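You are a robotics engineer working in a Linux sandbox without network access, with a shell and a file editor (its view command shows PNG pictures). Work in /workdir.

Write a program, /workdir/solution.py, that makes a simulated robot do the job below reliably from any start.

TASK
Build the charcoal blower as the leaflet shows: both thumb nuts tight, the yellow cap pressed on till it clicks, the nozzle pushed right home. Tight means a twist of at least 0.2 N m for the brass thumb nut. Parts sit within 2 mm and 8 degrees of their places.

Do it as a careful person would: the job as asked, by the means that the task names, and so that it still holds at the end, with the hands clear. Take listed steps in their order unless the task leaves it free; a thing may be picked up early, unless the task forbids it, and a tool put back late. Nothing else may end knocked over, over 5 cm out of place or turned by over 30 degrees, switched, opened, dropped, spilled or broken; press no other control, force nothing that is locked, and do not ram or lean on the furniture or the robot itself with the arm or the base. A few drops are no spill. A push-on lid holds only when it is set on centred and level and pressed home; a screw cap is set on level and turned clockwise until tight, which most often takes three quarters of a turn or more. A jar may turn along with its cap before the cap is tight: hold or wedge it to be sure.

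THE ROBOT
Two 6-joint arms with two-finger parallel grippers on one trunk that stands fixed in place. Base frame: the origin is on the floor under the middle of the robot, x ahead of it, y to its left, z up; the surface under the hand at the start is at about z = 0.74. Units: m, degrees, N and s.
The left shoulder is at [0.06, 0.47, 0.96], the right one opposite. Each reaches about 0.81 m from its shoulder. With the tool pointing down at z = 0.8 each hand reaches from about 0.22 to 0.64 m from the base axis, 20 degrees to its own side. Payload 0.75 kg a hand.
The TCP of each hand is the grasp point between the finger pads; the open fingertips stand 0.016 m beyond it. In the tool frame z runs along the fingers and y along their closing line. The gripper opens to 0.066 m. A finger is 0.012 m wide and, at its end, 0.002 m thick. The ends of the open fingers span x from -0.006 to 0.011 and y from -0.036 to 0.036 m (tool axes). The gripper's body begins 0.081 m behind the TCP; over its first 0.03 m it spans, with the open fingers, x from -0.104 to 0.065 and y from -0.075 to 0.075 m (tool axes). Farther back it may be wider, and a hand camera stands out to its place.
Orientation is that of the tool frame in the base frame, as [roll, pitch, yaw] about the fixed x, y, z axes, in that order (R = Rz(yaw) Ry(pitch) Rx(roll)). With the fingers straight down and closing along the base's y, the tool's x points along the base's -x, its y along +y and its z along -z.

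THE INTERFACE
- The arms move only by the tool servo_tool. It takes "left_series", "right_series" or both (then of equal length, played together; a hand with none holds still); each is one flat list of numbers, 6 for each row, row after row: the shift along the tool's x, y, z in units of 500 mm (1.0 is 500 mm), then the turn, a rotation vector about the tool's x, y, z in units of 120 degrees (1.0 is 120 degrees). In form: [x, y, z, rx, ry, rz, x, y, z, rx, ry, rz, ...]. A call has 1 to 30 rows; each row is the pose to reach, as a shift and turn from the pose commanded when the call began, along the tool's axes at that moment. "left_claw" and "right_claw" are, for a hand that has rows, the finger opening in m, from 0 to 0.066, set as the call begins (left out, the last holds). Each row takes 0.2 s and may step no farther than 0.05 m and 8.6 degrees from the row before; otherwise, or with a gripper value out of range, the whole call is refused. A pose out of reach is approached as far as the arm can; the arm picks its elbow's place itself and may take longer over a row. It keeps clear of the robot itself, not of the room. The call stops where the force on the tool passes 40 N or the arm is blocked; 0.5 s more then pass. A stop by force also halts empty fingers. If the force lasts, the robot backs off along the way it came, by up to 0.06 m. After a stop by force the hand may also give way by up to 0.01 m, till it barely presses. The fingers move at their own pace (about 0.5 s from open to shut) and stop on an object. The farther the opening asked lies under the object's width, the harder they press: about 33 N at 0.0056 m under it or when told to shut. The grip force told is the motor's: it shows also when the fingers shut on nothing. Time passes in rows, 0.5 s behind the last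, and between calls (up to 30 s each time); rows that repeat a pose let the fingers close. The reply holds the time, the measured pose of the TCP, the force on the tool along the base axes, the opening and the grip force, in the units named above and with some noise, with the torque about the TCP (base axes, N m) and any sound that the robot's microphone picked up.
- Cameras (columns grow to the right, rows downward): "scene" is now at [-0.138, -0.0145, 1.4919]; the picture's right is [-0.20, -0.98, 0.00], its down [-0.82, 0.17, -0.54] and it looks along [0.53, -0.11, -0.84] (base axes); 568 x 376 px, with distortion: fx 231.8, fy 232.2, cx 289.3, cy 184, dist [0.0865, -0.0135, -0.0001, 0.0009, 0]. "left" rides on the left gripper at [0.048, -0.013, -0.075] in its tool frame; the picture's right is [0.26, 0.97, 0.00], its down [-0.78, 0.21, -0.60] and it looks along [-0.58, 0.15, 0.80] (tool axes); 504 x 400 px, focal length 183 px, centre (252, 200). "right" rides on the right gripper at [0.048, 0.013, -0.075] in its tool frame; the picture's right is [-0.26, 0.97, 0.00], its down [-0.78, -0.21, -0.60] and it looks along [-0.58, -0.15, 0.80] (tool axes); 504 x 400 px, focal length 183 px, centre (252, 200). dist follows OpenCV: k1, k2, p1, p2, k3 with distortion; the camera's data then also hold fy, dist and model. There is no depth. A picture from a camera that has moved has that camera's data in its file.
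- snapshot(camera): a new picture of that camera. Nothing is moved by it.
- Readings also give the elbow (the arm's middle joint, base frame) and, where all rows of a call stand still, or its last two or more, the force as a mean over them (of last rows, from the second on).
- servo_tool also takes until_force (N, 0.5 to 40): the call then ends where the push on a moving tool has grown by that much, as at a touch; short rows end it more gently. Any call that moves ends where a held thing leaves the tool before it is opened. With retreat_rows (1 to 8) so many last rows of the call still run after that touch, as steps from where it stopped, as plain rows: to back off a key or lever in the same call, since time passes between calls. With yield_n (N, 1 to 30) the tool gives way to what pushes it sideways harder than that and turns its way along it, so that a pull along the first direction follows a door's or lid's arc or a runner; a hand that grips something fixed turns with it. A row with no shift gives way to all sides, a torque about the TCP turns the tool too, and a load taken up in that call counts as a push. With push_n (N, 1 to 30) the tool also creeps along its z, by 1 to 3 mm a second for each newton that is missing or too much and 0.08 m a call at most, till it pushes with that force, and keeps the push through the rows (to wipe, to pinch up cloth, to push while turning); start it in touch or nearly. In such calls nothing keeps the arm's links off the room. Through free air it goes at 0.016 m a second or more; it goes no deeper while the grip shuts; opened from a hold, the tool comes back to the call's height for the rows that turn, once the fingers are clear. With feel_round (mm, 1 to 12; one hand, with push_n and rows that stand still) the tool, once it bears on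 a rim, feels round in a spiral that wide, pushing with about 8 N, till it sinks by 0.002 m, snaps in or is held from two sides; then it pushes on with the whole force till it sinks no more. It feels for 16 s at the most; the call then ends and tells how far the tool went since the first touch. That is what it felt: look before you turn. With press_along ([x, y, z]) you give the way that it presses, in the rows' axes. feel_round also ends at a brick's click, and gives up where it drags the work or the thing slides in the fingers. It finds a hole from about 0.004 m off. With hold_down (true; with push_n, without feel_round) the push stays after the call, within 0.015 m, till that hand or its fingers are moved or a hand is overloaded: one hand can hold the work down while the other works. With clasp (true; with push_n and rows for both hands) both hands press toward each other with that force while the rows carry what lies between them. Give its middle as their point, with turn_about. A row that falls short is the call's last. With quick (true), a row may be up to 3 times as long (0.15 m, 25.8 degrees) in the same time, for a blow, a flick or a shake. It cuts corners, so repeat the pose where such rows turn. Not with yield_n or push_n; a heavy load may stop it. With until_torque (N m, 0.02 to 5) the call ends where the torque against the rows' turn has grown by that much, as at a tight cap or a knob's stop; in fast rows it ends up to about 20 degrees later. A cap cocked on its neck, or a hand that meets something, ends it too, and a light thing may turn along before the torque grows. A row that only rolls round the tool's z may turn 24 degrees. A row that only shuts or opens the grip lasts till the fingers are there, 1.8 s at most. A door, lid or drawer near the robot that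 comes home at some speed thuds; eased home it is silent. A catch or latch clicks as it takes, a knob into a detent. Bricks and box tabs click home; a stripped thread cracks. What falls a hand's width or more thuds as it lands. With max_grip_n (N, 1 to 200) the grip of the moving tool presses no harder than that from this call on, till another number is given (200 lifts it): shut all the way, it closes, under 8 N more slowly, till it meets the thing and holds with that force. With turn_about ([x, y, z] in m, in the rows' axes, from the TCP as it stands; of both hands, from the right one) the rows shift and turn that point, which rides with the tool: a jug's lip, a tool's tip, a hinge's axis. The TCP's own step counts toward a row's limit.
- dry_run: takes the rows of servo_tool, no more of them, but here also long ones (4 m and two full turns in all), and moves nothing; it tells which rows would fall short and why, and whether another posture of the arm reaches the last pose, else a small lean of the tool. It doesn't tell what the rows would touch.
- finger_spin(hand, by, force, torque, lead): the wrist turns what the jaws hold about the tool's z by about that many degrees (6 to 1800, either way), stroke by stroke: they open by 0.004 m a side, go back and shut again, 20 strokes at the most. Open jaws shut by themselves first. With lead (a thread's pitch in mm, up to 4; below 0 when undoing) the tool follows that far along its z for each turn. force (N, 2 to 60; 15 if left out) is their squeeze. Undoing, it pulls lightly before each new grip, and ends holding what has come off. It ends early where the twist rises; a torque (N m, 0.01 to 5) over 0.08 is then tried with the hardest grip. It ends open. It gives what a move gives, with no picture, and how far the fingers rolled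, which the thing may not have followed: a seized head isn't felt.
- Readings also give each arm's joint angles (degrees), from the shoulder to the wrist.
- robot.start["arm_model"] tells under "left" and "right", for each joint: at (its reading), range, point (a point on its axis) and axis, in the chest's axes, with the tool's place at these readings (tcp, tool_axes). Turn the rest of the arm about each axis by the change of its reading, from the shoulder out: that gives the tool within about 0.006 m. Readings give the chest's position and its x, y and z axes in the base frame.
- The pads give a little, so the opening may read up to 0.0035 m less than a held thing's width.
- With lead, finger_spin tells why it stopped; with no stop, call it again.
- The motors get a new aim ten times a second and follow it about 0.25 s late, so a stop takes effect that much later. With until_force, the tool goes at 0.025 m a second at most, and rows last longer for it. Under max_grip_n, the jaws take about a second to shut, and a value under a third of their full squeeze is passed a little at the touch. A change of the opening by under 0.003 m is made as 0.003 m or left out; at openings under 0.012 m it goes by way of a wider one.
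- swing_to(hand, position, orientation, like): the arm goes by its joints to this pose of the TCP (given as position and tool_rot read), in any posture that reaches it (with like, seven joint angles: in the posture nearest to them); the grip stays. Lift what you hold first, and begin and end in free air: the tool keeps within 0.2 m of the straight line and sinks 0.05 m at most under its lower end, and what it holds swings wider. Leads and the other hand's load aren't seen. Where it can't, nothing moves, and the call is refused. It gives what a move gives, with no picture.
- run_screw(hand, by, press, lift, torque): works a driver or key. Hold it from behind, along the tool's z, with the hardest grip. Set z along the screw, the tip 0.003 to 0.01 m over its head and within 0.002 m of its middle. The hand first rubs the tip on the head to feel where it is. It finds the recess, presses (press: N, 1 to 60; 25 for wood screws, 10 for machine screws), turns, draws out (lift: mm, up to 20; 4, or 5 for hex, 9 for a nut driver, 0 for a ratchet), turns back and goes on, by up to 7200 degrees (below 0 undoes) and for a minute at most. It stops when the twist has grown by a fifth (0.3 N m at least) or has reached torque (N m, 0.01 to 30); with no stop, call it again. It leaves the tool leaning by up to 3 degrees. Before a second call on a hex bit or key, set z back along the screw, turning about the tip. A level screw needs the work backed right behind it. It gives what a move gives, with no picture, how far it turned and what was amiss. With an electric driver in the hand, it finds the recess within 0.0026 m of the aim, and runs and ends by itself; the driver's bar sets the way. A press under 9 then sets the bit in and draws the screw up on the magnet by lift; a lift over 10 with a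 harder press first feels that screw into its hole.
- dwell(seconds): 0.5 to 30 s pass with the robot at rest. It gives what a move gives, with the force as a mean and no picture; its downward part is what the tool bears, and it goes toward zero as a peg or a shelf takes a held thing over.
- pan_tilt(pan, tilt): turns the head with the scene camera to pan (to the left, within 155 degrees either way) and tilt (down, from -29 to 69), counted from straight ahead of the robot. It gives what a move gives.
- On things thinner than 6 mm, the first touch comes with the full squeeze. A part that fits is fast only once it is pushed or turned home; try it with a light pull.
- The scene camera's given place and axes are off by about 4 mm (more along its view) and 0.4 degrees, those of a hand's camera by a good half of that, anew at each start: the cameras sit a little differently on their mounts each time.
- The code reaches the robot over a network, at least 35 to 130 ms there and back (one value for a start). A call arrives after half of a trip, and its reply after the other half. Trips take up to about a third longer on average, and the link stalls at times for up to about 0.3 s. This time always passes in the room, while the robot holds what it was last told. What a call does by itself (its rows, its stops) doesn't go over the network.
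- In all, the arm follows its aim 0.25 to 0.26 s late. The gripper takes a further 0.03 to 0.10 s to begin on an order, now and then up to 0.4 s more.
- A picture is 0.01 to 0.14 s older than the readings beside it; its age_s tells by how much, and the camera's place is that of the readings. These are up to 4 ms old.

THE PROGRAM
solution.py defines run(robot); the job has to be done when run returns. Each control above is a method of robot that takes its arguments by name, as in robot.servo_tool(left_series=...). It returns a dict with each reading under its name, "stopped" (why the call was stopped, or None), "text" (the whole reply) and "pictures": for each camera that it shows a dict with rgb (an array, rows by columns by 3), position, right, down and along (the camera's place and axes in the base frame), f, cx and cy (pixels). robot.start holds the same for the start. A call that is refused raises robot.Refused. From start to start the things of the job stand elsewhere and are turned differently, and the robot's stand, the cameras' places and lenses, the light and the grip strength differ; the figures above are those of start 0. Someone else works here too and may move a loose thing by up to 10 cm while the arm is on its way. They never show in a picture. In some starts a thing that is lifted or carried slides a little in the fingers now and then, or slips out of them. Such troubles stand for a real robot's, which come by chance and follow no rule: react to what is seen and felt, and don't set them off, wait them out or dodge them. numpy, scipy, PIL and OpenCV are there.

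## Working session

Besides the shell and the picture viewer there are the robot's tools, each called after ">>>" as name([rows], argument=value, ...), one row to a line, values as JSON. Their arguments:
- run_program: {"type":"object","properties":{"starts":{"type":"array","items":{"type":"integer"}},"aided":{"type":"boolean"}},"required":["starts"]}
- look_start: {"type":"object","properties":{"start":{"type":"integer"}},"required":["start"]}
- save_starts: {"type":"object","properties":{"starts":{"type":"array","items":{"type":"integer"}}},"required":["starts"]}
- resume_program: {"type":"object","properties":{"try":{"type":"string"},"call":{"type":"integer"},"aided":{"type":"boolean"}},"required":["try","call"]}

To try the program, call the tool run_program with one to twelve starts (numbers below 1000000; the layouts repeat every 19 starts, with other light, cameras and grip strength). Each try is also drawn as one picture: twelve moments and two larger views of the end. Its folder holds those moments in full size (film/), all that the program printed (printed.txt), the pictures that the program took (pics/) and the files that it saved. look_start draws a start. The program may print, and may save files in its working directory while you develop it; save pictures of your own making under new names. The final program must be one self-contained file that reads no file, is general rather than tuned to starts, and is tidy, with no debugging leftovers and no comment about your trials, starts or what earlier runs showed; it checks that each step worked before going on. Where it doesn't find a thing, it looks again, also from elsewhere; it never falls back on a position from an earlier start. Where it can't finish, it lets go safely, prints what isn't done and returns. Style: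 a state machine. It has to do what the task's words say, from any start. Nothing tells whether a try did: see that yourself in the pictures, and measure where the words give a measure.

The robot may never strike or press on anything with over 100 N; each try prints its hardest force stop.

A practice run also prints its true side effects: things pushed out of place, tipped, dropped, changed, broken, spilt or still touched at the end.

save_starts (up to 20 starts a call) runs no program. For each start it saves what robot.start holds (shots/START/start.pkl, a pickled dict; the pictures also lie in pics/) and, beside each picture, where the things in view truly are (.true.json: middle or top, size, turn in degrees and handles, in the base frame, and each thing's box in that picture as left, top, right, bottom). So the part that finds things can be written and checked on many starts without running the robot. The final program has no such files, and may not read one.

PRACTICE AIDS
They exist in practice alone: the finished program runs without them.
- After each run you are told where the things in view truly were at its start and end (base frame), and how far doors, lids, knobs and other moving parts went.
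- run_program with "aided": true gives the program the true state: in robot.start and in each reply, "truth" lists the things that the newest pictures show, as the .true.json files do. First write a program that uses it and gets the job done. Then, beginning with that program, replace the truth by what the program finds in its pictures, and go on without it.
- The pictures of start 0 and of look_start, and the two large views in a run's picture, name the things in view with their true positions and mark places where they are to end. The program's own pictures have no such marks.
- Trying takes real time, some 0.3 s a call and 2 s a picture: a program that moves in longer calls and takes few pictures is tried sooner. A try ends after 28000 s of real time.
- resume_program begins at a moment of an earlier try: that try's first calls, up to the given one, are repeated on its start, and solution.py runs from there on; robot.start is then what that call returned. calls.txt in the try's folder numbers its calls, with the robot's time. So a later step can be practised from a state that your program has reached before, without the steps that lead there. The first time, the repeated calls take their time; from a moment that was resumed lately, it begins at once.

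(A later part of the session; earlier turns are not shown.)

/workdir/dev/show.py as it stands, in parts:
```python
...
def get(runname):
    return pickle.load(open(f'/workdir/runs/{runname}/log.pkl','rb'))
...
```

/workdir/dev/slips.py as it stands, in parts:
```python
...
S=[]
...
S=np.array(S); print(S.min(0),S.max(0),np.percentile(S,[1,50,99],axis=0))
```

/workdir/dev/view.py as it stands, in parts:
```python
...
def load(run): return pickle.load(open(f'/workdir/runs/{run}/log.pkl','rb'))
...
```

>>> run_program(starts=[250,251,252,253,254,255,256,257,258,259,260,261], aided=false)

```text
start 250: the program ran to its end; ended at 1213 s after 749 calls; force stops 0; side effects: none; picture: runs/059_start250/film.png
truly, at the start (base frame, m): bronze bush middle [0.466, -0.41, 0.745], turned 83.0 degrees; fan wheel middle [0.463, 0.023, 0.761], turned 100.0 degrees; blower side plate middle [0.702, 0.195, 0.765], turned -22.0 degrees; cream double gear middle [0.491, -0.325, 0.75], turned 57.0 degrees; red crank gear middle [0.764, -0.43, 0.75], turned 11.0 degrees; blower crank middle [0.295, -0.325, 0.761], turned 49.0 degrees; blower nozzle middle [0.631, -0.429, 0.757], turned 56.0 degrees; brass thumb nut middle [0.327, -0.009, 0.747], turned -91.0 degrees; brass thumb nut middle [0.335, -0.144, 0.747], turned -165.0 degrees; yellow crank cap middle [0.403, -0.208, 0.747], turned 164.0 degrees; blue blower case middle [0.587, -0.145, 0.77], turned -90.0 degrees
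truly, at the end (base frame, m): fan wheel middle [0.297, -0.013, 0.776], turned 91.0 degrees; blower side plate middle [0.291, -0.021, 0.805], turned -90.0 degrees; cream double gear middle [0.297, 0.021, 0.797], turned 90.0 degrees; red crank gear middle [0.33, 0.001, 0.809], turned 92.0 degrees; blower crank middle [0.331, -0.024, 0.829], turned -88.0 degrees; blower nozzle middle [0.258, -0.143, 0.758], turned -89.0 degrees; brass thumb nut middle [0.238, 0.028, 0.791], turned -131.0 degrees; brass thumb nut middle [0.334, -0.074, 0.791], turned 158.0 degrees; yellow crank cap middle [0.33, 0.001, 0.828], turned -136.0 degrees; blue gland nut middle [0.46, 0.49, 0.748], turned -90.0 degrees; blue faucet lever middle [0.478, 0.402, 0.746], turned -140.0 degrees; black seat ring middle [0.55, 0.48, 0.745], turned -90.0 degrees; brass spindle middle [0.57, 0.41, 0.766], turned -90.0 degrees
The blower is built.

start 251: the program ran to its end; ended at 1167 s after 770 calls; force stops 0; side effects: none; picture: runs/059_start251/film.png
truly, at the start (base frame, m): bronze bush middle [0.46, -0.002, 0.745], turned -36.0 degrees; fan wheel middle [0.314, 0.143, 0.761], turned 163.0 degrees; blower side plate middle [0.565, 0.286, 0.765], turned -6.0 degrees; cream double gear middle [0.583, -0.361, 0.75], turned -1.0 degrees; red crank gear middle [0.397, -0.271, 0.75], turned -152.0 degrees; blower crank middle [0.631, -0.213, 0.761], turned 99.0 degrees; blower nozzle middle [0.52, -0.268, 0.757], turned -144.0 degrees; brass thumb nut middle [0.515, 0.119, 0.747], turned -80.0 degrees; brass thumb nut middle [0.342, -0.075, 0.747], turned -32.0 degrees; yellow crank cap middle [0.462, -0.055, 0.747], turned 88.0 degrees; blue blower case middle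 [0.587, -0.045, 0.77], turned -90.0 degrees
truly, at the end (base frame, m): fan wheel middle [0.309, -0.007, 0.776], turned 130.0 degrees; blower side plate middle [0.304, -0.016, 0.805], turned -86.0 degrees; cream double gear middle [0.307, 0.026, 0.797], turned 93.0 degrees; red crank gear middle [0.341, 0.008, 0.809], turned -87.0 degrees; blower crank middle [0.343, -0.017, 0.829], turned -87.0 degrees; blower nozzle middle [0.278, -0.139, 0.758], turned -86.0 degrees; brass thumb nut middle [0.247, 0.03, 0.791], turned -163.0 degrees; brass thumb nut middle [0.35, -0.067, 0.791], turned -70.0 degrees; yellow crank cap middle [0.341, 0.008, 0.828], turned 137.0 degrees; blue faucet lever middle [0.478, 0.502, 0.746], turned -140.0 degrees; blue gland nut middle [0.46, 0.59, 0.748], turned -90.0 degrees; brass spindle middle [0.57, 0.51, 0.766], turned -90.0 degrees; black seat ring middle [0.55, 0.58, 0.745], turned -90.0 degrees
The blower is built.

start 252: the program ran to its end; ended at 1349 s after 896 calls; force stops 0; side effects: none; picture: runs/059_start252/film.png
truly, at the start (base frame, m): bronze bush middle [0.57, -0.092, 0.745], turned 54.0 degrees; fan wheel middle [0.426, 0.246, 0.761], turned -30.0 degrees; blower side plate middle [0.61, 0.324, 0.765], turned 10.0 degrees; cream double gear middle [0.337, 0.095, 0.75], turned -6.0 degrees; red crank gear middle [0.641, -0.104, 0.75], turned 28.0 degrees; blower crank middle [0.396, -0.128, 0.761], turned -36.0 degrees; blower nozzle middle [0.574, -0.299, 0.757], turned 143.0 degrees; brass thumb nut middle [0.544, 0.208, 0.747], turned 59.0 degrees; brass thumb nut middle [0.433, 0.065, 0.747], turned -64.0 degrees; yellow crank cap middle [0.426, -0.014, 0.747], turned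 -153.0 degrees; blue blower case middle [0.587, 0.055, 0.77], turned -90.0 degrees
truly, at the end (base frame, m): fan wheel middle [0.303, 0.0, 0.776], turned -90.0 degrees; blower side plate middle [0.298, -0.008, 0.805], turned -91.0 degrees; cream double gear middle [0.304, 0.034, 0.797], turned -91.0 degrees; red crank gear middle [0.336, 0.013, 0.809], turned 90.0 degrees; blower crank middle [0.336, -0.012, 0.829], turned -90.0 degrees; blower nozzle middle [0.263, -0.129, 0.758], turned -90.0 degrees; brass thumb nut middle [0.245, 0.042, 0.791], turned -39.0 degrees; brass thumb nut middle [0.34, -0.062, 0.791], turned -162.0 degrees; yellow crank cap middle [0.336, 0.013, 0.828], turned -121.0 degrees; blue faucet lever middle [0.478, 0.602, 0.746], turned -140.0 degrees; blue gland nut middle [0.46, 0.69, 0.748], turned -90.0 degrees; brass spindle middle [0.57, 0.61, 0.766], turned -90.0 degrees; black seat ring middle [0.55, 0.68, 0.745], turned -90.0 degrees
Setback in clear_way: the cap doesn't show where it was.
Setback in clear_way: the cap lies elsewhere.
Setback in clear_way: the fingers missed the cap.
Setback in line_up: the plate has slipped in the fingers.
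The blower is built.

start 253: the program ran to its end; ended at 1169 s after 774 calls; force stops 0; side effects: none; picture: runs/059_start253/film.png
truly, at the start (base frame, m): bronze bush middle [0.614, -0.203, 0.745], turned 137.0 degrees; fan wheel middle [0.431, 0.202, 0.761], turned 63.0 degrees; blower side plate middle [0.634, 0.318, 0.765], turned 169.0 degrees; cream double gear middle [0.546, -0.19, 0.75], turned 19.0 degrees; red crank gear middle [0.279, -0.288, 0.75], turned 39.0 degrees; blower crank middle [0.312, -0.159, 0.761], turned 167.0 degrees; blower nozzle middle [0.618, -0.33, 0.757], turned 31.0 degrees; brass thumb nut middle [0.344, 0.072, 0.747], turned 87.0 degrees; brass thumb nut middle [0.415, 0.084, 0.747], turned 106.0 degrees; yellow crank cap middle [0.465, -0.146, 0.747], turned -33.0 degrees; blue blower case middle [0.587, -0.045, 0.77], turned -90.0 degrees
truly, at the end (base frame, m): fan wheel middle [0.296, -0.021, 0.776], turned 22.0 degrees; blower side plate middle [0.291, -0.029, 0.805], turned -87.0 degrees; cream double gear middle [0.294, 0.013, 0.797], turned 93.0 degrees; red crank gear middle [0.328, -0.005, 0.809], turned 4.0 degrees; blower crank middle [0.33, -0.03, 0.829], turned -86.0 degrees; blower nozzle middle [0.263, -0.153, 0.758], turned -87.0 degrees; brass thumb nut middle [0.235, 0.017, 0.791], turned -78.0 degrees; brass thumb nut middle [0.337, -0.081, 0.791], turned 84.0 degrees; yellow crank cap middle [0.328, -0.005, 0.828], turned 18.0 degrees; blue faucet lever middle [0.478, 0.502, 0.746], turned -140.0 degrees; blue gland nut middle [0.46, 0.59, 0.748], turned -90.0 degrees; brass spindle middle [0.57, 0.51, 0.766], turned -90.0 degrees; black seat ring middle [0.55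, 0.58, 0.745], turned -90.0 degrees
Setback in clear_way: the crank lies elsewhere.
Setback in fetch: the red gear has slipped in the fingers.
The blower is built.

start 254: the program ran to its end; ended at 2135 s after 1346 calls; force stops 0; side effects: none; picture: runs/059_start254/film.png
truly, at the start (base frame, m): bronze bush middle [0.425, 0.067, 0.745], turned -165.0 degrees; fan wheel middle [0.322, 0.206, 0.761], turned 29.0 degrees; blower side plate middle [0.675, 0.372, 0.765], turned -135.0 degrees; cream double gear middle [0.354, -0.021, 0.75], turned -170.0 degrees; red crank gear middle [0.643, -0.354, 0.75], turned -146.0 degrees; blower crank middle [0.515, -0.274, 0.761], turned -35.0 degrees; blower nozzle middle [0.507, -0.19, 0.757], turned 173.0 degrees; brass thumb nut middle [0.475, 0.155, 0.747], turned 39.0 degrees; brass thumb nut middle [0.534, 0.156, 0.747], turned -28.0 degrees; yellow crank cap middle [0.413, -0.133, 0.747], turned -131.0 degrees; blue blower case middle [0.587, 0.005, 0.77], turned -90.0 degrees
truly, at the end (base frame, m): fan wheel middle [0.302, -0.001, 0.776], turned -11.0 degrees; blower side plate middle [0.297, -0.009, 0.805], turned -83.0 degrees; cream double gear middle [0.298, 0.033, 0.797], turned -83.0 degrees; red crank gear middle [0.333, 0.017, 0.809], turned 8.0 degrees; blower crank middle [0.486, -0.315, 0.753], turned 62.0 degrees; blower nozzle middle [0.507, -0.19, 0.757], turned 173.0 degrees; brass thumb nut middle [0.347, -0.057, 0.792], turned 2.0 degrees; brass thumb nut middle [0.238, 0.032, 0.791], turned -61.0 degrees; yellow crank cap middle [0.413, -0.133, 0.747], turned -131.0 degrees; blue faucet lever middle [0.478, 0.552, 0.746], turned -140.0 degrees; blue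 gland nut middle [0.46, 0.64, 0.748], turned -90.0 degrees; brass spindle middle [0.57, 0.56, 0.766], turned -90.0 degrees
Setback in enter: the plate doesn't go on.
Setback in enter: the plate doesn't go on.
Setback in fetch: the nut has slipped in the fingers.
Setback in enter: the nut doesn't go on.
Setback in line_up: the nut has slipped in the fingers.
Setback in enter: the nut doesn't go on.
Setback in enter: the nut doesn't go on.
Setback in line_up: the crank has slipped in the fingers.
Setback in fetch: the crank doesn't show where it was.
Setback in fetch: the crank doesn't show where it was.
Setback in fetch: the crank doesn't show where it was.
Setback in fetch: the crank doesn't show where it was.
Setback in fetch: the crank doesn't show where it was.
Setback in fetch: the crank doesn't show where it was.
Setback in fetch: the crank doesn't show where it was.
Setback in fetch: the crank doesn't show where it was.
Setback in fetch: the crank doesn't show where it was.
Setback in fetch: the crank doesn't show where it was.
Setback in fetch: the crank doesn't show where it was.
Setback in fetch: the crank doesn't show where it was.
Setback in fetch: the crank doesn't show where it was.
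Setback in fetch: the crank doesn't show where it was.
Not done: the crank, the cap, the nozzle.

start 255: the program ran to its end; ended at 1205 s after 813 calls; force stops 0; side effects: none; picture: runs/059_start255/film.png
truly, at the start (base frame, m): fan wheel middle [0.437, 0.357, 0.761], turned 96.0 degrees; blower side plate middle [0.62, 0.309, 0.765], turned -16.0 degrees; cream double gear middle [0.482, -0.067, 0.75], turned -157.0 degrees; red crank gear middle [0.465, -0.26, 0.75], turned -109.0 degrees; blower crank middle [0.302, -0.008, 0.761], turned -19.0 degrees; blower nozzle middle [0.587, -0.135, 0.757], turned -121.0 degrees; brass thumb nut middle [0.382, 0.184, 0.747], turned -30.0 degrees; brass thumb nut middle [0.45, 0.111, 0.747], turned -69.0 degrees; yellow crank cap middle [0.407, 0.039, 0.747], turned 88.0 degrees; blue blower case middle [0.587, 0.105, 0.77], turned -90.0 degrees
truly, at the end (base frame, m): fan wheel middle [0.301, -0.01, 0.776], turned 55.0 degrees; blower side plate middle [0.296, -0.018, 0.805], turned -90.0 degrees; cream double gear middle [0.301, 0.023, 0.797], turned -90.0 degrees; red crank gear middle [0.334, 0.003, 0.809], turned 0.0 degrees; blower crank middle [0.334, -0.022, 0.829], turned -90.0 degrees; blower nozzle middle [0.262, -0.141, 0.758], turned -89.0 degrees; brass thumb nut middle [0.339, -0.072, 0.791], turned 49.0 degrees; brass thumb nut middle [0.242, 0.03, 0.791], turned -130.0 degrees; yellow crank cap middle [0.334, 0.003, 0.828], turned 42.0 degrees; blue faucet lever middle [0.478, 0.652, 0.746], turned -140.0 degrees; blue gland nut middle [0.46, 0.74, 0.748], turned -90.0 degrees
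Setback in line_up: the nut has slipped in the fingers.
The blower is built.

start 256: the program ran to its end; ended at 1252 s after 827 calls; force stops 0; side effects: none; picture: runs/059_start256/film.png
truly, at the start (base frame, m): bronze bush middle [0.433, -0.078, 0.745], turned 11.0 degrees; fan wheel middle [0.33, 0.324, 0.761], turned -176.0 degrees; blower side plate middle [0.573, 0.332, 0.765], turned -73.0 degrees; cream double gear middle [0.563, -0.252, 0.75], turned 105.0 degrees; red crank gear middle [0.372, 0.028, 0.75], turned -98.0 degrees; blower crank middle [0.59, -0.06, 0.761], turned 23.0 degrees; blower nozzle middle [0.464, -0.18, 0.757], turned 113.0 degrees; brass thumb nut middle [0.445, 0.203, 0.747], turned -41.0 degrees; brass thumb nut middle [0.37, 0.21, 0.747], turned 68.0 degrees; yellow crank cap middle [0.419, 0.118, 0.747], turned 86.0 degrees; blue blower case middle [0.587, 0.105, 0.77], turned -90.0 degrees
truly, at the end (base frame, m): fan wheel middle [0.306, -0.005, 0.776], turned 130.0 degrees; blower side plate middle [0.3, -0.014, 0.805], turned -86.0 degrees; cream double gear middle [0.304, 0.028, 0.797], turned -86.0 degrees; red crank gear middle [0.337, 0.01, 0.809], turned 5.0 degrees; blower crank middle [0.34, -0.015, 0.829], turned -85.0 degrees; blower nozzle middle [0.275, -0.138, 0.758], turned -86.0 degrees; brass thumb nut middle [0.347, -0.065, 0.791], turned 118.0 degrees; brass thumb nut middle [0.244, 0.031, 0.791], turned -17.0 degrees; yellow crank cap middle [0.337, 0.01, 0.828], turned 44.0 degrees; blue faucet lever middle [0.478, 0.652, 0.746], turned -140.0 degrees; brass spindle middle [0.57, 0.66, 0.766], turned -90.0 degrees; blue gland nut middle [0.46, 0.74, 0.748],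 turned -90.0 degrees
Setback in fetch: the bush doesn't show where it was.
The blower is built.

start 257: the program ran to its end; ended at 1241 s after 823 calls; force stops 0; side effects: none; picture: runs/059_start257/film.png
truly, at the start (base frame, m): bronze bush middle [0.449, 0.227, 0.745], turned 169.0 degrees; fan wheel middle [0.358, 0.256, 0.761], turned 83.0 degrees; blower side plate middle [0.581, 0.224, 0.765], turned 70.0 degrees; cream double gear middle [0.366, -0.127, 0.75], turned 84.0 degrees; red crank gear middle [0.399, -0.215, 0.75], turned 44.0 degrees; blower crank middle [0.45, -0.02, 0.761], turned 74.0 degrees; blower nozzle middle [0.584, -0.233, 0.757], turned 59.0 degrees; brass thumb nut middle [0.447, 0.058, 0.747], turned 59.0 degrees; brass thumb nut middle [0.454, 0.141, 0.747], turned 29.0 degrees; yellow crank cap middle [0.462, -0.115, 0.747], turned 91.0 degrees
truly, at the end (base frame, m): fan wheel middle [0.3, -0.012, 0.776], turned 51.0 degrees; blower side plate middle [0.294, -0.02, 0.805], turned -92.0 degrees; cream double gear middle [0.301, 0.021, 0.797], turned 87.0 degrees; red crank gear middle [0.333, 0.0, 0.809], turned 87.0 degrees; blower crank middle [0.331, -0.025, 0.829], turned -94.0 degrees; blower nozzle middle [0.256, -0.141, 0.758], turned -91.0 degrees; brass thumb nut middle [0.334, -0.075, 0.791], turned 109.0 degrees; brass thumb nut middle [0.242, 0.031, 0.791], turned -11.0 degrees; yellow crank cap middle [0.333, 0.0, 0.828], turned 134.0 degrees; blue faucet lever middle [0.478, 0.502, 0.746], turned -140.0 degrees; blue gland nut middle [0.46, 0.59, 0.748], turned -90.0 degrees; brass spindle middle [0.57, 0.51, 0.766], turned -90.0 degrees; black seat ring middle [0.55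, 0.58, 0.745], turned -90.0 degrees
Setback in clear_way: the cream gear doesn't show where it was.
The blower is built.

start 258: the program ran to its end; ended at 1205 s after 789 calls; force stops 0; side effects: none; picture: runs/059_start258/film.png
truly, at the start (base frame, m): fan wheel middle [0.389, 0.229, 0.761], turned -60.0 degrees; blower side plate middle [0.571, 0.379, 0.765], turned 83.0 degrees; cream double gear middle [0.564, -0.094, 0.75], turned -149.0 degrees; red crank gear middle [0.45, -0.338, 0.75], turned -49.0 degrees; blower crank middle [0.401, -0.215, 0.761], turned 98.0 degrees; blower nozzle middle [0.628, -0.244, 0.757], turned 50.0 degrees; brass thumb nut middle [0.504, 0.212, 0.747], turned 158.0 degrees; brass thumb nut middle [0.476, 0.075, 0.747], turned -87.0 degrees; yellow crank cap middle [0.46, 0.121, 0.747], turned -23.0 degrees; blue blower case middle [0.587, 0.055, 0.77], turned -90.0 degrees
truly, at the end (base frame, m): fan wheel middle [0.298, -0.014, 0.776], turned -87.0 degrees; blower side plate middle [0.293, -0.022, 0.805], turned -88.0 degrees; cream double gear middle [0.297, 0.02, 0.797], turned -90.0 degrees; red crank gear middle [0.33, 0.0, 0.809], turned 2.0 degrees; blower crank middle [0.331, -0.024, 0.829], turned -88.0 degrees; blower nozzle middle [0.263, -0.145, 0.758], turned -88.0 degrees; brass thumb nut middle [0.238, 0.025, 0.791], turned 18.0 degrees; brass thumb nut middle [0.337, -0.075, 0.791], turned -79.0 degrees; yellow crank cap middle [0.33, 0.001, 0.828], turned -67.0 degrees; blue faucet lever middle [0.478, 0.602, 0.746], turned -140.0 degrees; blue gland nut middle [0.46, 0.69, 0.748], turned -90.0 degrees; black seat ring middle [0.55, 0.68, 0.745], turned -90.0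 degrees
The blower is built.

start 259: the program ran to its end; ended at 1104 s after 715 calls; force stops 0; side effects: none; picture: runs/059_start259/film.png
truly, at the start (base frame, m): bronze bush middle [0.413, -0.135, 0.745], turned 35.0 degrees; fan wheel middle [0.417, 0.247, 0.761], turned -106.0 degrees; blower side plate middle [0.622, 0.321, 0.765], turned -50.0 degrees; cream double gear middle [0.363, 0.053, 0.75], turned 92.0 degrees; red crank gear middle [0.506, -0.313, 0.75], turned -161.0 degrees; blower crank middle [0.602, -0.173, 0.761], turned -55.0 degrees; blower nozzle middle [0.651, -0.353, 0.757], turned 3.0 degrees; brass thumb nut middle [0.432, 0.128, 0.747], turned -100.0 degrees; brass thumb nut middle [0.461, -0.053, 0.747], turned -132.0 degrees; yellow crank cap middle [0.51, -0.139, 0.747], turned 93.0 degrees; blue blower case middle [0.587, 0.005, 0.77], turned -90.0 degrees
truly, at the end (base frame, m): fan wheel middle [0.286, -0.009, 0.776], turned -156.0 degrees; blower side plate middle [0.281, -0.016, 0.805], turned -84.0 degrees; cream double gear middle [0.283, 0.025, 0.797], turned 96.0 degrees; red crank gear middle [0.317, 0.009, 0.809], turned -84.0 degrees; blower crank middle [0.32, -0.016, 0.829], turned -84.0 degrees; blower nozzle middle [0.26, -0.142, 0.758], turned -84.0 degrees; brass thumb nut middle [0.223, 0.026, 0.791], turned -158.0 degrees; brass thumb nut middle [0.329, -0.066, 0.792], turned -144.0 degrees; yellow crank cap middle [0.317, 0.009, 0.828], turned 159.0 degrees; blue faucet lever middle [0.478, 0.552, 0.746], turned -140.0 degrees; blue gland nut middle [0.46, 0.64, 0.748], turned -90.0 degrees; brass spindle middle [0.57, 0.56, 0.766], turned -90.0 degrees
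The blower is built.

start 260: the program ran to its end; ended at 1087 s after 693 calls; force stops 0; side effects: none; picture: runs/059_start260/film.png
truly, at the start (base frame, m): bronze bush middle [0.461, -0.238, 0.745], turned -63.0 degrees; fan wheel middle [0.39, 0.351, 0.761], turned -63.0 degrees; blower side plate middle [0.58, 0.332, 0.765], turned 83.0 degrees; cream double gear middle [0.463, 0.098, 0.75], turned 178.0 degrees; red crank gear middle [0.466, -0.165, 0.75], turned 110.0 degrees; blower crank middle [0.586, -0.276, 0.761], turned 98.0 degrees; blower nozzle middle [0.594, -0.125, 0.757], turned -141.0 degrees; brass thumb nut middle [0.434, 0.182, 0.747], turned -58.0 degrees; brass thumb nut middle [0.492, 0.223, 0.747], turned -24.0 degrees; yellow crank cap middle [0.377, -0.045, 0.747], turned 175.0 degrees; blue blower case middle [0.587, 0.055, 0.77], turned -90.0 degrees
truly, at the end (base frame, m): fan wheel middle [0.315, -0.009, 0.776], turned -120.0 degrees; blower side plate middle [0.309, -0.017, 0.805], turned -85.0 degrees; cream double gear middle [0.312, 0.025, 0.797], turned 93.0 degrees; red crank gear middle [0.346, 0.008, 0.809], turned -175.0 degrees; blower crank middle [0.348, -0.017, 0.829], turned -85.0 degrees; blower nozzle middle [0.286, -0.141, 0.758], turned -85.0 degrees; brass thumb nut middle [0.357, -0.067, 0.791], turned -108.0 degrees; brass thumb nut middle [0.252, 0.027, 0.791], turned -120.0 degrees; yellow crank cap middle [0.346, 0.008, 0.828], turned -135.0 degrees; blue faucet lever middle [0.478, 0.602, 0.746], turned -140.0 degrees; blue gland nut middle [0.46, 0.69, 0.748], turned -90.0 degrees; black seat ring middle [0.55, 0.68, 0.745], turned -90.0 degrees
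Setback in clear_way: the cream gear lies elsewhere.
The blower is built.

start 261: the program ran to its end; ended at 1110 s after 712 calls; force stops 0; side effects: none; picture: runs/059_start261/film.png
truly, at the start (base frame, m): bronze bush middle [0.361, 0.112, 0.745], turned 92.0 degrees; fan wheel middle [0.32, 0.214, 0.761], turned -133.0 degrees; blower side plate middle [0.592, 0.309, 0.765], turned -19.0 degrees; cream double gear middle [0.522, -0.368, 0.75], turned 94.0 degrees; red crank gear middle [0.287, -0.112, 0.75], turned 175.0 degrees; blower crank middle [0.766, -0.278, 0.761], turned 7.0 degrees; blower nozzle middle [0.65, -0.293, 0.757], turned 127.0 degrees; brass thumb nut middle [0.412, 0.011, 0.747], turned 41.0 degrees; brass thumb nut middle [0.324, 0.017, 0.747], turned -146.0 degrees; yellow crank cap middle [0.434, -0.104, 0.747], turned -104.0 degrees; blue blower case middle [0.587, -0.045, 0.77], turned -90.0 degrees
truly, at the end (base frame, m): fan wheel middle [0.297, 0.0, 0.776], turned -157.0 degrees; blower side plate middle [0.292, -0.009, 0.805], turned -85.0 degrees; cream double gear middle [0.294, 0.034, 0.797], turned -85.0 degrees; red crank gear middle [0.328, 0.016, 0.809], turned -174.0 degrees; blower crank middle [0.331, -0.009, 0.829], turned -84.0 degrees; blower nozzle middle [0.27, -0.133, 0.758], turned -84.0 degrees; brass thumb nut middle [0.234, 0.035, 0.791], turned -64.0 degrees; brass thumb nut middle [0.34, -0.058, 0.791], turned -12.0 degrees; yellow crank cap middle [0.328, 0.016, 0.828], turned -53.0 degrees; blue faucet lever middle [0.478, 0.502, 0.746], turned -140.0 degrees; blue gland nut middle [0.46, 0.59, 0.748], turned -90.0 degrees; brass spindle middle [0.57, 0.51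, 0.766], turned -90.0 degrees; black seat ring middle [0.55, 0.58, 0.745], turned -90.0 degrees
The blower is built.
```

View /workdir/runs/059_start254/film.png

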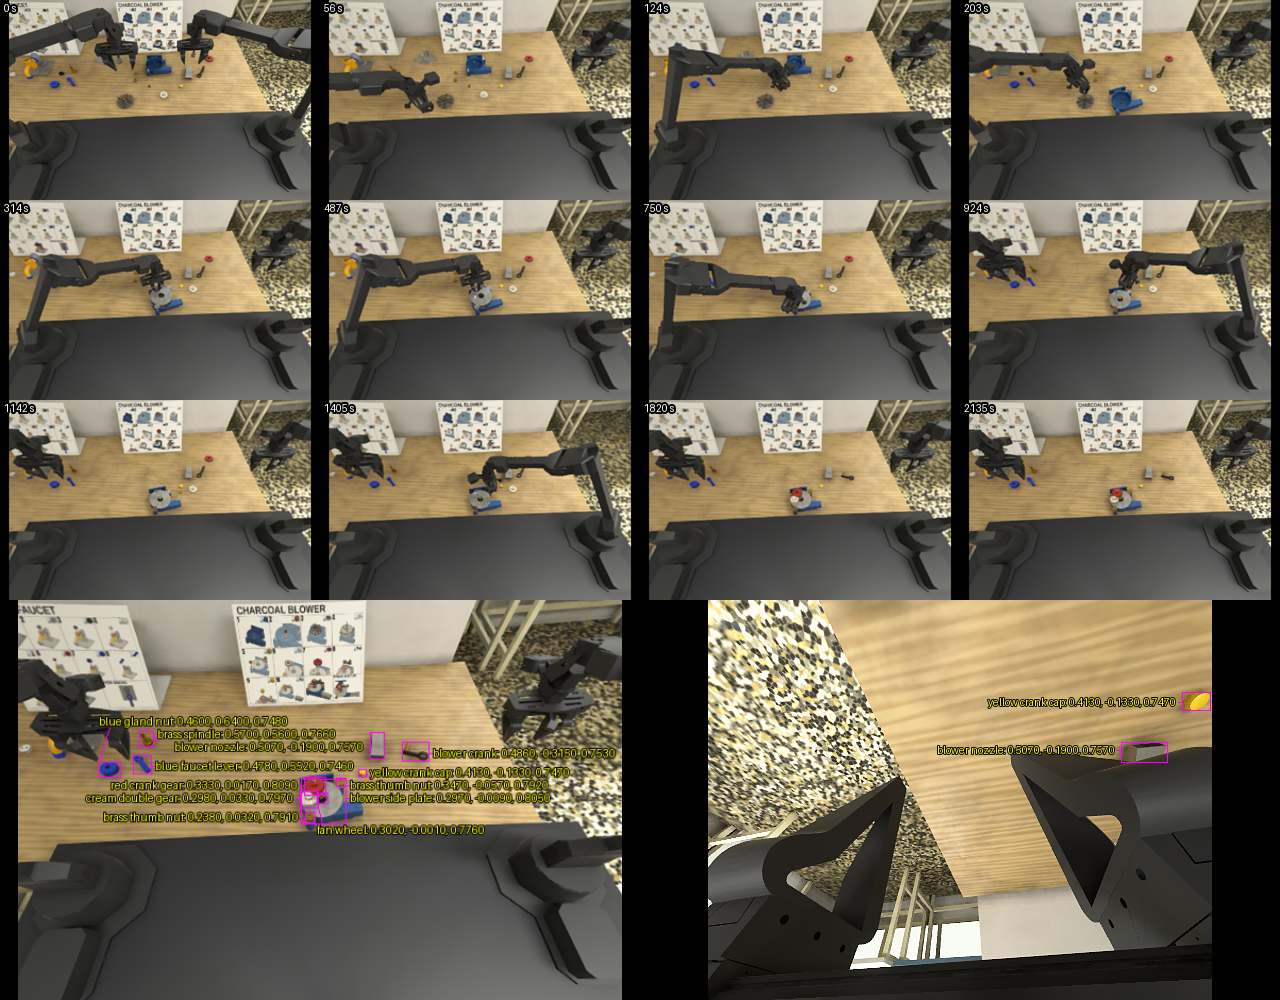

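```bash
cd /workdir && ls runs/059_start254 runs/059_start254/pics | tail -12; tail -30 runs/059_start254/calls.txt | cut -c1-200
```

```text
979_right.json
979_right.png
983_right.json
983_right.png
984_right.json
984_right.png
986_right.json
986_right.png
989_right.json
989_right.png
995_right.json
995_right.png
1317 2069.2 s snapshot
1318 2078.4 s servo_tool
1319 2078.5 s snapshot
1320 2080.5 s servo_tool
1321 2081.9 s servo_tool
1322 2082.1 s snapshot
1323 2084.7 s servo_tool
1324 2084.8 s snapshot
1325 2088.1 s servo_tool
1326 2088.3 s snapshot
1327 2098.6 s servo_tool
1328 2098.8 s snapshot
1329 2101.2 s servo_tool
1330 2102.5 s servo_tool
1331 2102.7 s snapshot
1332 2105.9 s servo_tool
1333 2106.1 s snapshot
1334 2108.9 s servo_tool
1335 2109.0 s snapshot
1336 2119.4 s servo_tool
1337 2119.6 s snapshot
1338 2121.9 s servo_tool
1339 2123.2 s servo_tool
1340 2123.4 s snapshot
1341 2126.3 s servo_tool
1342 2126.5 s snapshot
1343 2129.3 s servo_tool
1344 2129.4 s snapshot
1345 2134.0 s servo_tool
1346 2134.8 s swing_to
```

```bash
cd /workdir && python3 - <<'E'
import cv2,glob,numpy as np
fs=[f'runs/059_start254/pics/{n}_right.png' for n in (1337,1340,1342,1344)]
ims=[cv2.imread(f) for f in fs]
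print([i is not None for i in ims])
cv2.imwrite('viz/a.png',np.vstack([np.hstack(ims[:2]),np.hstack(ims[2:])]))
E
cat dev/drop.py; cat dev/x_step.py; sed -n 80,130p dev/tail.py
```

```text
[False, True, False, False]
def experiment(job):
    rng=np.random.default_rng(int(abs(job.rig.arms[0].q.sum()*1e4))%100000); _play=Arm.play; _lift=Hands.lift; Dev.armed=False
    def lift(arm):
        _lift(arm); Dev.armed=rng.random()<0.33
    Hands.lift=staticmethod(lift)
    def play(self,commands,claw=None,**o):
        if Dev.armed and self.held and len(commands)>4:
            Dev.armed=False; k=int(rng.integers(1,min(len(commands)-2,16))); g=self.held
            _play(self,commands[:k]); say('DROP',g.part.name,'height',round((g.part.world[2,3]-TABLE)*1000)); self.held=None
            try: _play(self,commands[k:k+4],claw=self.gap+0.008)
            except Setback: pass
            self.held=g; _play(self,[self.command]*3,claw=0.0); return _play(self,commands[k+4:] or commands[-1:])
        return _play(self,commands,claw,**o)
    Arm.play=play
def experiment(job):
    d=job.done; _a=Job.advance
    def advance(self):
        _a(self)
        if self.done>d or Dev.n>STOP: self.state=None
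    Job.advance=advance; globals()['STOP']=Dev.n+200
        st=self.state; g=self.grip; d=self.done; _off(self)
        if st in('line_up','enter','slide_on','check','screw','tighten','press','push_home') and g:
            b=self.named(STEPS[d].base)[0]; o=((inverse(b.world)@g.part.world)[:3,3]-self.seat[:3,3])*1000
            say('  off',o.round(1),'yaw',round(wrap(yaw_of(g.part.world)-yaw_of(b.world@self.seat),g.part.period or 1e-6),1),'tilt',round(tilt_of(g.part.world),1))
    Job.advance=advance
def run(robot):
    Dev.out=open('out.txt','w'); Dev.looks=[]; Dev.checks=[]; Dev.calls=[]; Dev.n=0; spy=Spy(robot); Dev.truth=robot.start.get('truth'); t0=time.time(); install()
    globals()['print']=lambda *a,**k: __import__('builtins').print(*a,**k) if 'file' in k else say('>>',*a,*([traceback.format_exc()[-700:]] if __import__('sys').exc_info()[0] not in(None,Setback) else []))
    if RESUME: Dev.n,data=pickle.loads(zlib.decompress(base64.b64decode(RESUME))); job=loads(data,spy)
    else: job=Job(spy)
    Dev.job=job
    try:
        if 'experiment' in globals(): experiment(job)
        while job.state:
            Dev.checks.append((Dev.n,job.state,dumps(job))); say('==',job.state,f't={Dev.clock:.0f}')
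            job.advance()
    except Exception: say(traceback.format_exc()[-1200:])
    Dev.checks.append((Dev.n,'end',dumps(job)))
    say('done real',round(time.time()-t0),'sim',round(Dev.clock),'looks',len(Dev.looks))
    pickle.dump(dict(looks=Dev.looks,checks=Dev.checks,calls=Dev.calls),open('log.pkl','wb'))[ WARN:0@0.006] global loadsave.cpp:275 findDecoder imread_('runs/059_start254/pics/1337_right.png'): can't open/read file: check file path/integrity
[ WARN:0@0.011] global loadsave.cpp:275 findDecoder imread_('runs/059_start254/pics/1342_right.png'): can't open/read file: check file path/integrity
[ WARN:0@0.011] global loadsave.cpp:275 findDecoder imread_('runs/059_start254/pics/1344_right.png'): can't open/read file: check file path/integrity
Traceback (most recent call last):
  File "<stdin>", line 5, in <module>
ValueError: all the input arrays must have same number of dimensions, but the array at index 0 has 1 dimension(s) and the array at index 1 has 3 dimension(s)
```

View /workdir/viz/a.png

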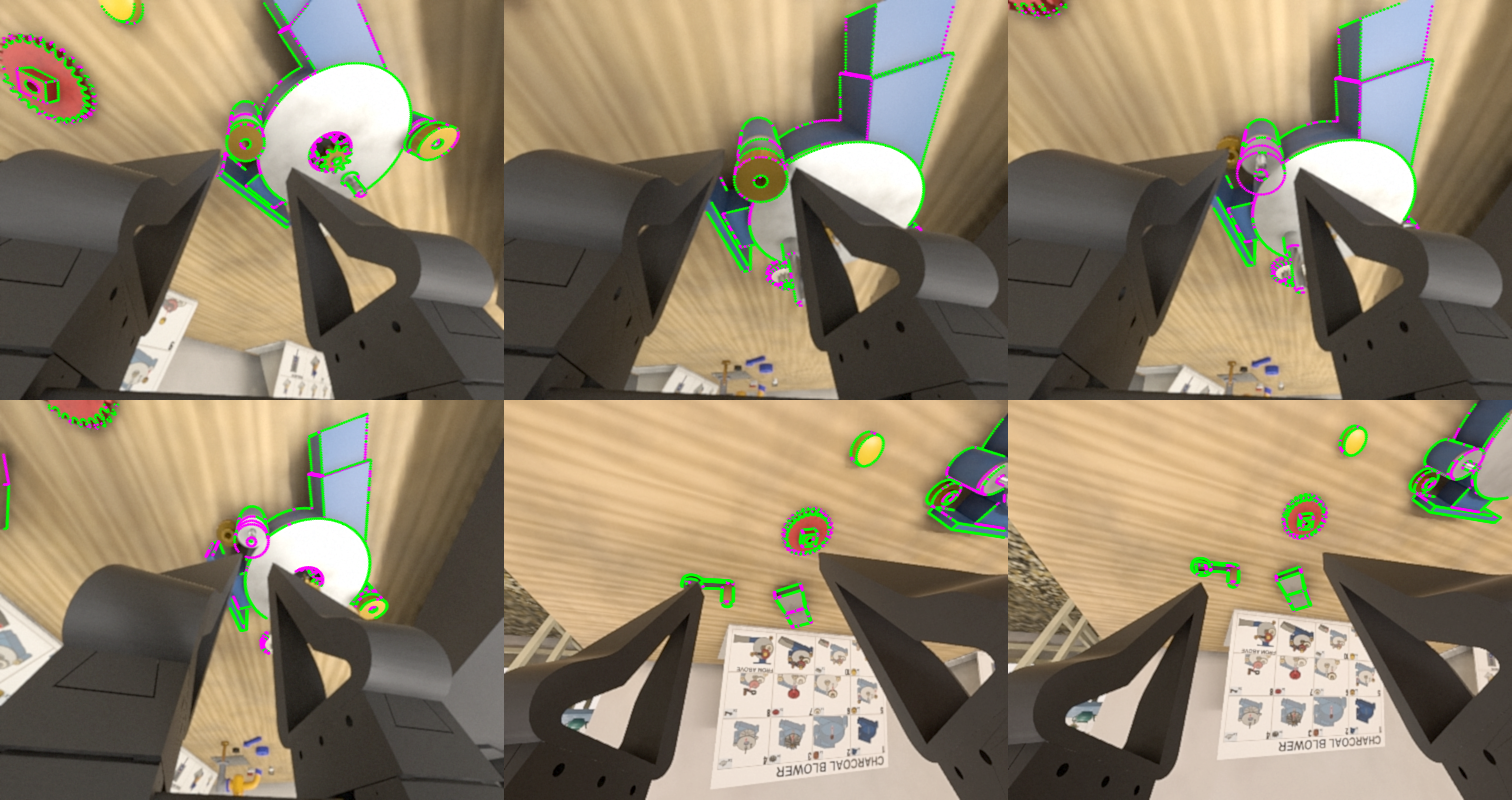

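```bash
cd /workdir && python3 - <<'E'
import cv2,glob,numpy as np,re
fs=sorted(glob.glob('runs/059_start254/pics/*.png'),key=lambda f:int(re.findall(r'/(\d+)_',f)[-1]))
print([f.split('/')[-1] for f in fs[-12:]])
ims=[cv2.imread(f) for f in fs[-5:-1]]
cv2.imwrite('viz/b.png',np.vstack([np.hstack(ims[:2]),np.hstack(ims[2:])]))
E
```

```text
['1388_right.png', '1391_right.png', '1393_right.png', '1395_right.png', '1397_right.png', '1400_right.png', '1402_right.png', '1404_right.png', '1406_right.png', '1409_right.png', '1412_right.png', '1414_right.png']
```

View /workdir/viz/b.png

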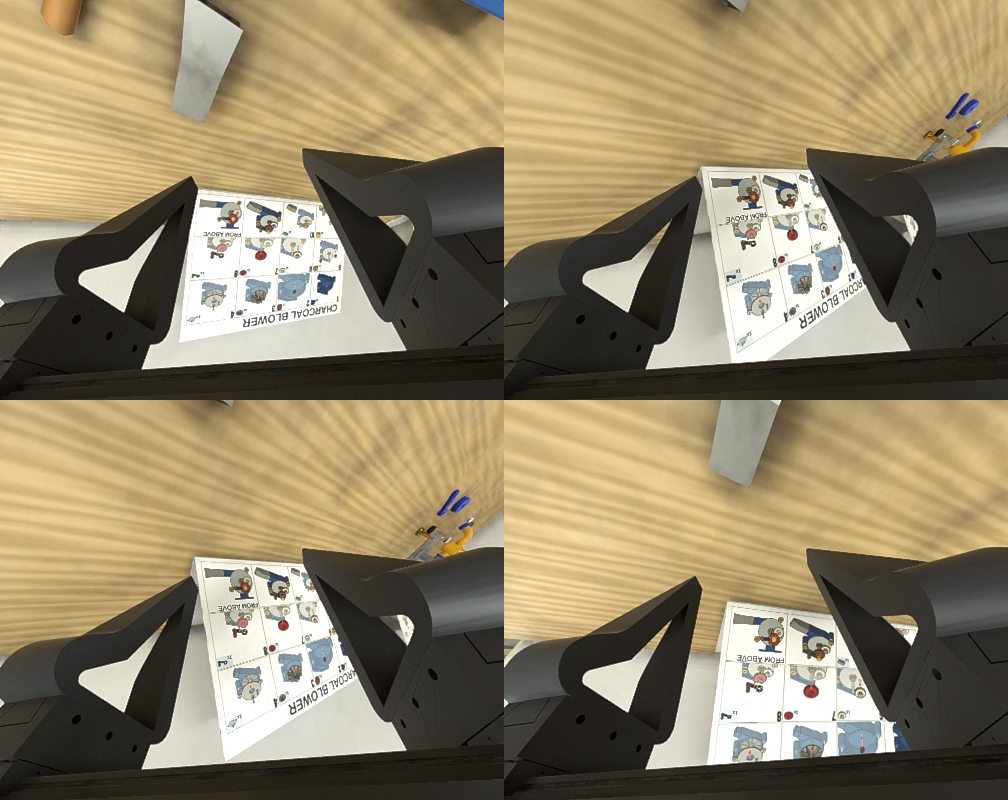

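```bash
cd /workdir && python3 - <<'E'
import cv2,glob,numpy as np,re,json
fs=sorted(glob.glob('runs/059_start254/pics/*.png'),key=lambda f:int(re.findall(r'/(\d+)_',f)[-1]))
for f in fs[-84:]:
    j=json.load(open(f[:-3]+'json')); print(f.split('/')[-1][:-4],np.round(j['position'],2).tolist(),end='; ')
E
```

```text
1223_right [0.36, -0.28, 0.96]; 1225_right [0.49, -0.38, 0.95]; 1227_right [0.39, -0.43, 0.96]; 1229_right [0.25, -0.18, 0.96]; 1231_right [0.23, -0.43, 0.96]; 1233_right [0.18, -0.29, 0.96]; 1237_left [0.43, 0.2, 0.95]; 1239_left [0.25, 0.18, 0.96]; 1241_left [0.36, 0.28, 0.96]; 1243_left [0.18, 0.29, 0.97]; 1245_left [0.49, 0.38, 0.95]; 1247_left [0.39, 0.43, 0.96]; 1249_left [0.23, 0.43, 0.97]; 1254_right [0.56, -0.26, 0.96]; 1256_right [0.46, -0.29, 0.91]; 1258_right [0.51, -0.24, 0.98]; 1261_right [0.51, -0.24, 1.0]; 1263_right [0.53, -0.24, 0.95]; 1265_right [0.42, -0.2, 0.95]; 1267_right [0.55, -0.23, 0.98]; 1270_right [0.55, -0.23, 1.0]; 1272_right [0.51, -0.2, 0.94]; 1274_right [0.42, -0.2, 0.95]; 1276_right [0.36, -0.28, 0.96]; 1278_right [0.5, -0.38, 0.95]; 1280_right [0.39, -0.43, 0.96]; 1282_right [0.25, -0.17, 0.96]; 1284_right [0.17, -0.29, 0.96]; 1286_right [0.24, -0.43, 0.97]; 1290_left [0.42, 0.2, 0.95]; 1292_left [0.25, 0.18, 0.96]; 1294_left [0.36, 0.28, 0.96]; 1296_left [0.18, 0.29, 0.97]; 1298_left [0.49, 0.38, 0.95]; 1300_left [0.39, 0.43, 0.96]; 1302_left [0.23, 0.42, 0.97]; 1306_right [0.58, -0.26, 0.95]; 1309_right [0.46, -0.35, 0.95]; 1311_right [0.47, -0.29, 0.92]; 1313_right [0.52, -0.19, 0.98]; 1316_right [0.52, -0.19, 1.0]; 1318_right [0.54, -0.23, 0.94]; 1320_right [0.43, -0.2, 0.95]; 1322_right [0.51, -0.2, 0.99]; 1325_right [0.51, -0.2, 1.0]; 1327_right [0.54, -0.19, 0.95]; 1329_right [0.42, -0.2, 0.95]; 1331_right [0.52, -0.13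, 0.99]; 1334_right [0.52, -0.13, 1.0]; 1336_right [0.52, -0.2, 0.94]; 1338_right [0.42, -0.2, 0.95]; 1340_right [0.57, -0.23, 0.97]; 1343_right [0.57, -0.23, 1.0]; 1345_right [0.53, -0.2, 0.94]; 1347_right [0.42, -0.2, 0.95]; 1349_right [0.51, -0.21, 0.99]; 1352_right [0.51, -0.21, 1.0]; 1354_right [0.52, -0.2, 0.94]; 1356_right [0.42, -0.2, 0.95]; 1358_right [0.36, -0.28, 0.96]; 1361_right [0.52, -0.21, 0.99]; 1364_right [0.52, -0.21, 1.01]; 1366_right [0.51, -0.23, 0.94]; 1368_right [0.43, -0.31, 0.96]; 1370_right [0.56, -0.22, 0.99]; 1373_right [0.56, -0.22, 1.0]; 1375_right [0.53, -0.25, 0.94]; 1377_right [0.42, -0.2, 0.95]; 1379_right [0.53, -0.21, 0.96]; 1382_right [0.53, -0.21, 1.0]; 1384_right [0.54, -0.19, 0.95]; 1386_right [0.42, -0.2, 0.95]; 1388_right [0.54, -0.19, 0.95]; 1391_right [0.54, -0.19, 0.98]; 1393_right [0.55, -0.19, 0.94]; 1395_right [0.42, -0.2, 0.95]; 1397_right [0.52, -0.13, 0.95]; 1400_right [0.53, -0.13, 0.97]; 1402_right [0.53, -0.2, 0.94]; 1404_right [0.42, -0.2, 0.95]; 1406_right [0.57, -0.27, 0.97]; 1409_right [0.57, -0.27, 0.99]; 1412_right [0.51, -0.2, 0.94]; 1414_right [0.42, -0.2, 0.95]; 
```

```bash
cd /workdir && python3 - <<'E'
import cv2,numpy as np
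ims=[cv2.imread(f'runs/059_start254/pics/{n}_right.png') for n in (1256,1311,1368,1276,1274,1414)]
cv2.imwrite('viz/b.png',np.vstack([np.hstack(ims[:3]),np.hstack(ims[3:])]))
E
```

```text
(no output)
```

View /workdir/viz/b.png

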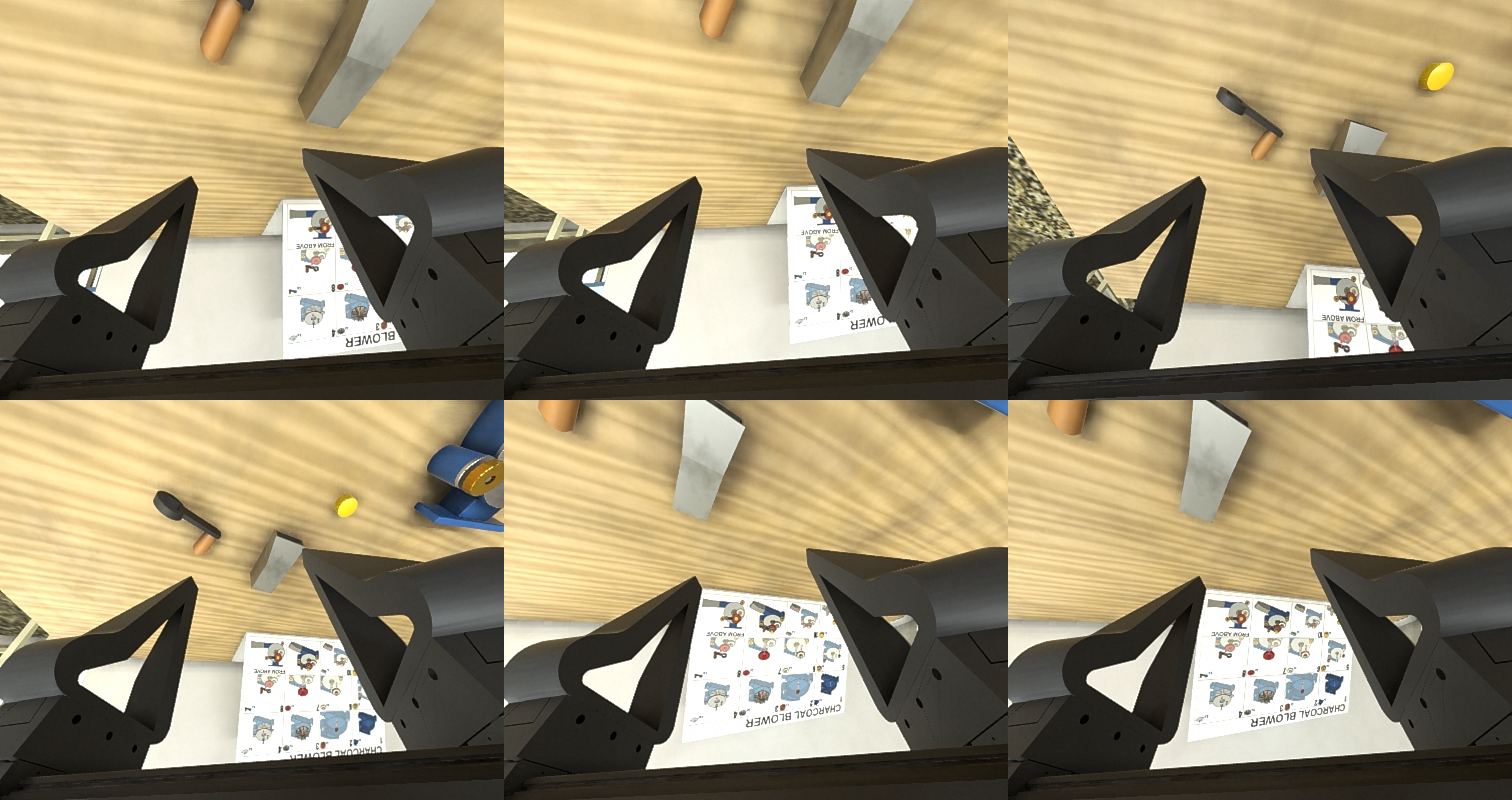

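```bash
cd /workdir/dev && cat slips.py | head -30; ls ../runs | cut -c1-3 | uniq -c | tr '\n' ' '; python3 - <<'E'
import glob,pickle,collections,re
C=collections.defaultdict(list); S=collections.Counter(); n=0
for d in sorted(glob.glob('/workdir/runs/0*')):
    try: L=pickle.load(open(d+'/log.pkl','rb')); txt=open(d+'/out.txt').read()
    except Exception: continue
    if '== begin' not in txt: continue
    n+=1; inj='DROP' in txt
    for m in re.findall(r'the ([a-z ]+) has slipped',txt): S[m,inj]+=1
    seen=set()
    for l in L['looks']:
        T=l['truth']; T=(T['things'] if isinstance(T,dict) else T) or []
        for t in T:
            if t.get('tilt',0)>35 and t['foot_top_z'][0]<0.7425 and 'blower' in t['name']+'blower' and t['name'] not in seen and t['name'] in ('blower side plate','fan wheel','red crank gear','cream double gear','blower crank','blower nozzle','brass thumb nut','yellow crank cap','bronze bush','blue blower case'):
                seen.add(t['name']); C[t['name']].append((d.split('/')[-1].replace('start',''),round(t['tilt']),'inj'*inj))
print(n,sorted(S.items()))
for k,v in C.items(): print(k,v)
E
```

```text
from show import *
import re
S=[]
for pat in sys.argv[1:]:
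  for f in sorted(glob.glob(f'/workdir/runs/{pat}*/log.pkl')):
    D=pickle.load(open(f,'rb')); C={c[0]:c for c in D['calls']}
    for n,st,b in D['checks'][::12]:
        S+=[a.sag for a in loads(b,None).rig.arms] if '130' not in f else []
    for l in open(f.replace('log.pkl','out.txt')):
        m=re.match(r'\[(\d+)\] >> Setback in (\w+): the (.*) has slipped',l)
        if m:
            n=int(m[1]); job=loads([c for c in D['checks'] if c[0]==n][0][2],None); arm=job.rig.moved; p=arm.held.part
            after=[(T,tl) for L in D['looks'] if L['n']>n for k,T,tl in true_poses(L['truth']) if k==p.name and norm(T[:2,3]-p.world[:2,3])<0.08][:1]
            print(f.split('/')[-2],n,m[2],p.name,'h',round((p.world[2,3]-TABLE)*1000),'from case',round(norm(p.world[:2,3]-job.case.world[:2,3])*1000),'gap',arm.gap,*[(((T[:3,3]-(*p.world[:2,3],TABLE))*1000).round(),tl,round(wrap(yaw_of(T)-yaw_of(p.world)))) for T,tl in after])
S=np.array(S); print(S.min(0),S.max(0),np.percentile(S,[1,50,99],axis=0))
      1 002       1 003       1 004       1 005       1 006       1 007       3 008       1 009       1 010       4 011       1 012       1 013       1 014       1 015       1 016       1 017       1 018       1 019       1 020       6 021       1 022       1 023       1 024       1 025       1 026       1 027       1 028       1 029       1 030       1 031       1 032       1 033       1 034       4 035       8 036      12 037       1 038       1 039      12 040       1 041       1 042       1 043      12 044      12 045       1 046      12 047       1 048       1 049      12 050      12 051       1 052       1 053       1 054       1 055      12 056       1 057      12 058      12 059 122 [(('bush', False), 3), (('bush', True), 10), (('cap', True), 7), (('crank', False), 3), (('crank',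 True), 6), (('cream gear', False), 2), (('cream gear', True), 6), (('fan', False), 7), (('fan', True), 5), (('nozzle', False), 4), (('nozzle', True), 3), (('nut', False), 15), (('nut', True), 47), (('plate', False), 6), (('plate', True), 12), (('red gear', False), 8), (('red gear', True), 7)]
brass thumb nut [('037_121', 42, ''), ('037_124', 180, ''), ('045_149', 180, ''), ('047_162', 180, 'inj'), ('047_163', 90, 'inj'), ('047_164', 90, 'inj'), ('047_165', 180, 'inj'), ('047_166', 90, 'inj'), ('047_167', 180, 'inj'), ('047_169', 180, 'inj'), ('047_172', 180, 'inj'), ('056_203', 180, '')]
yellow crank cap [('047_168', 90, 'inj'), ('047_169', 90, 'inj')]
bronze bush [('047_169', 180, 'inj'), ('047_172', 90, 'inj')]
red crank gear [('047_170', 180, 'inj')]
```

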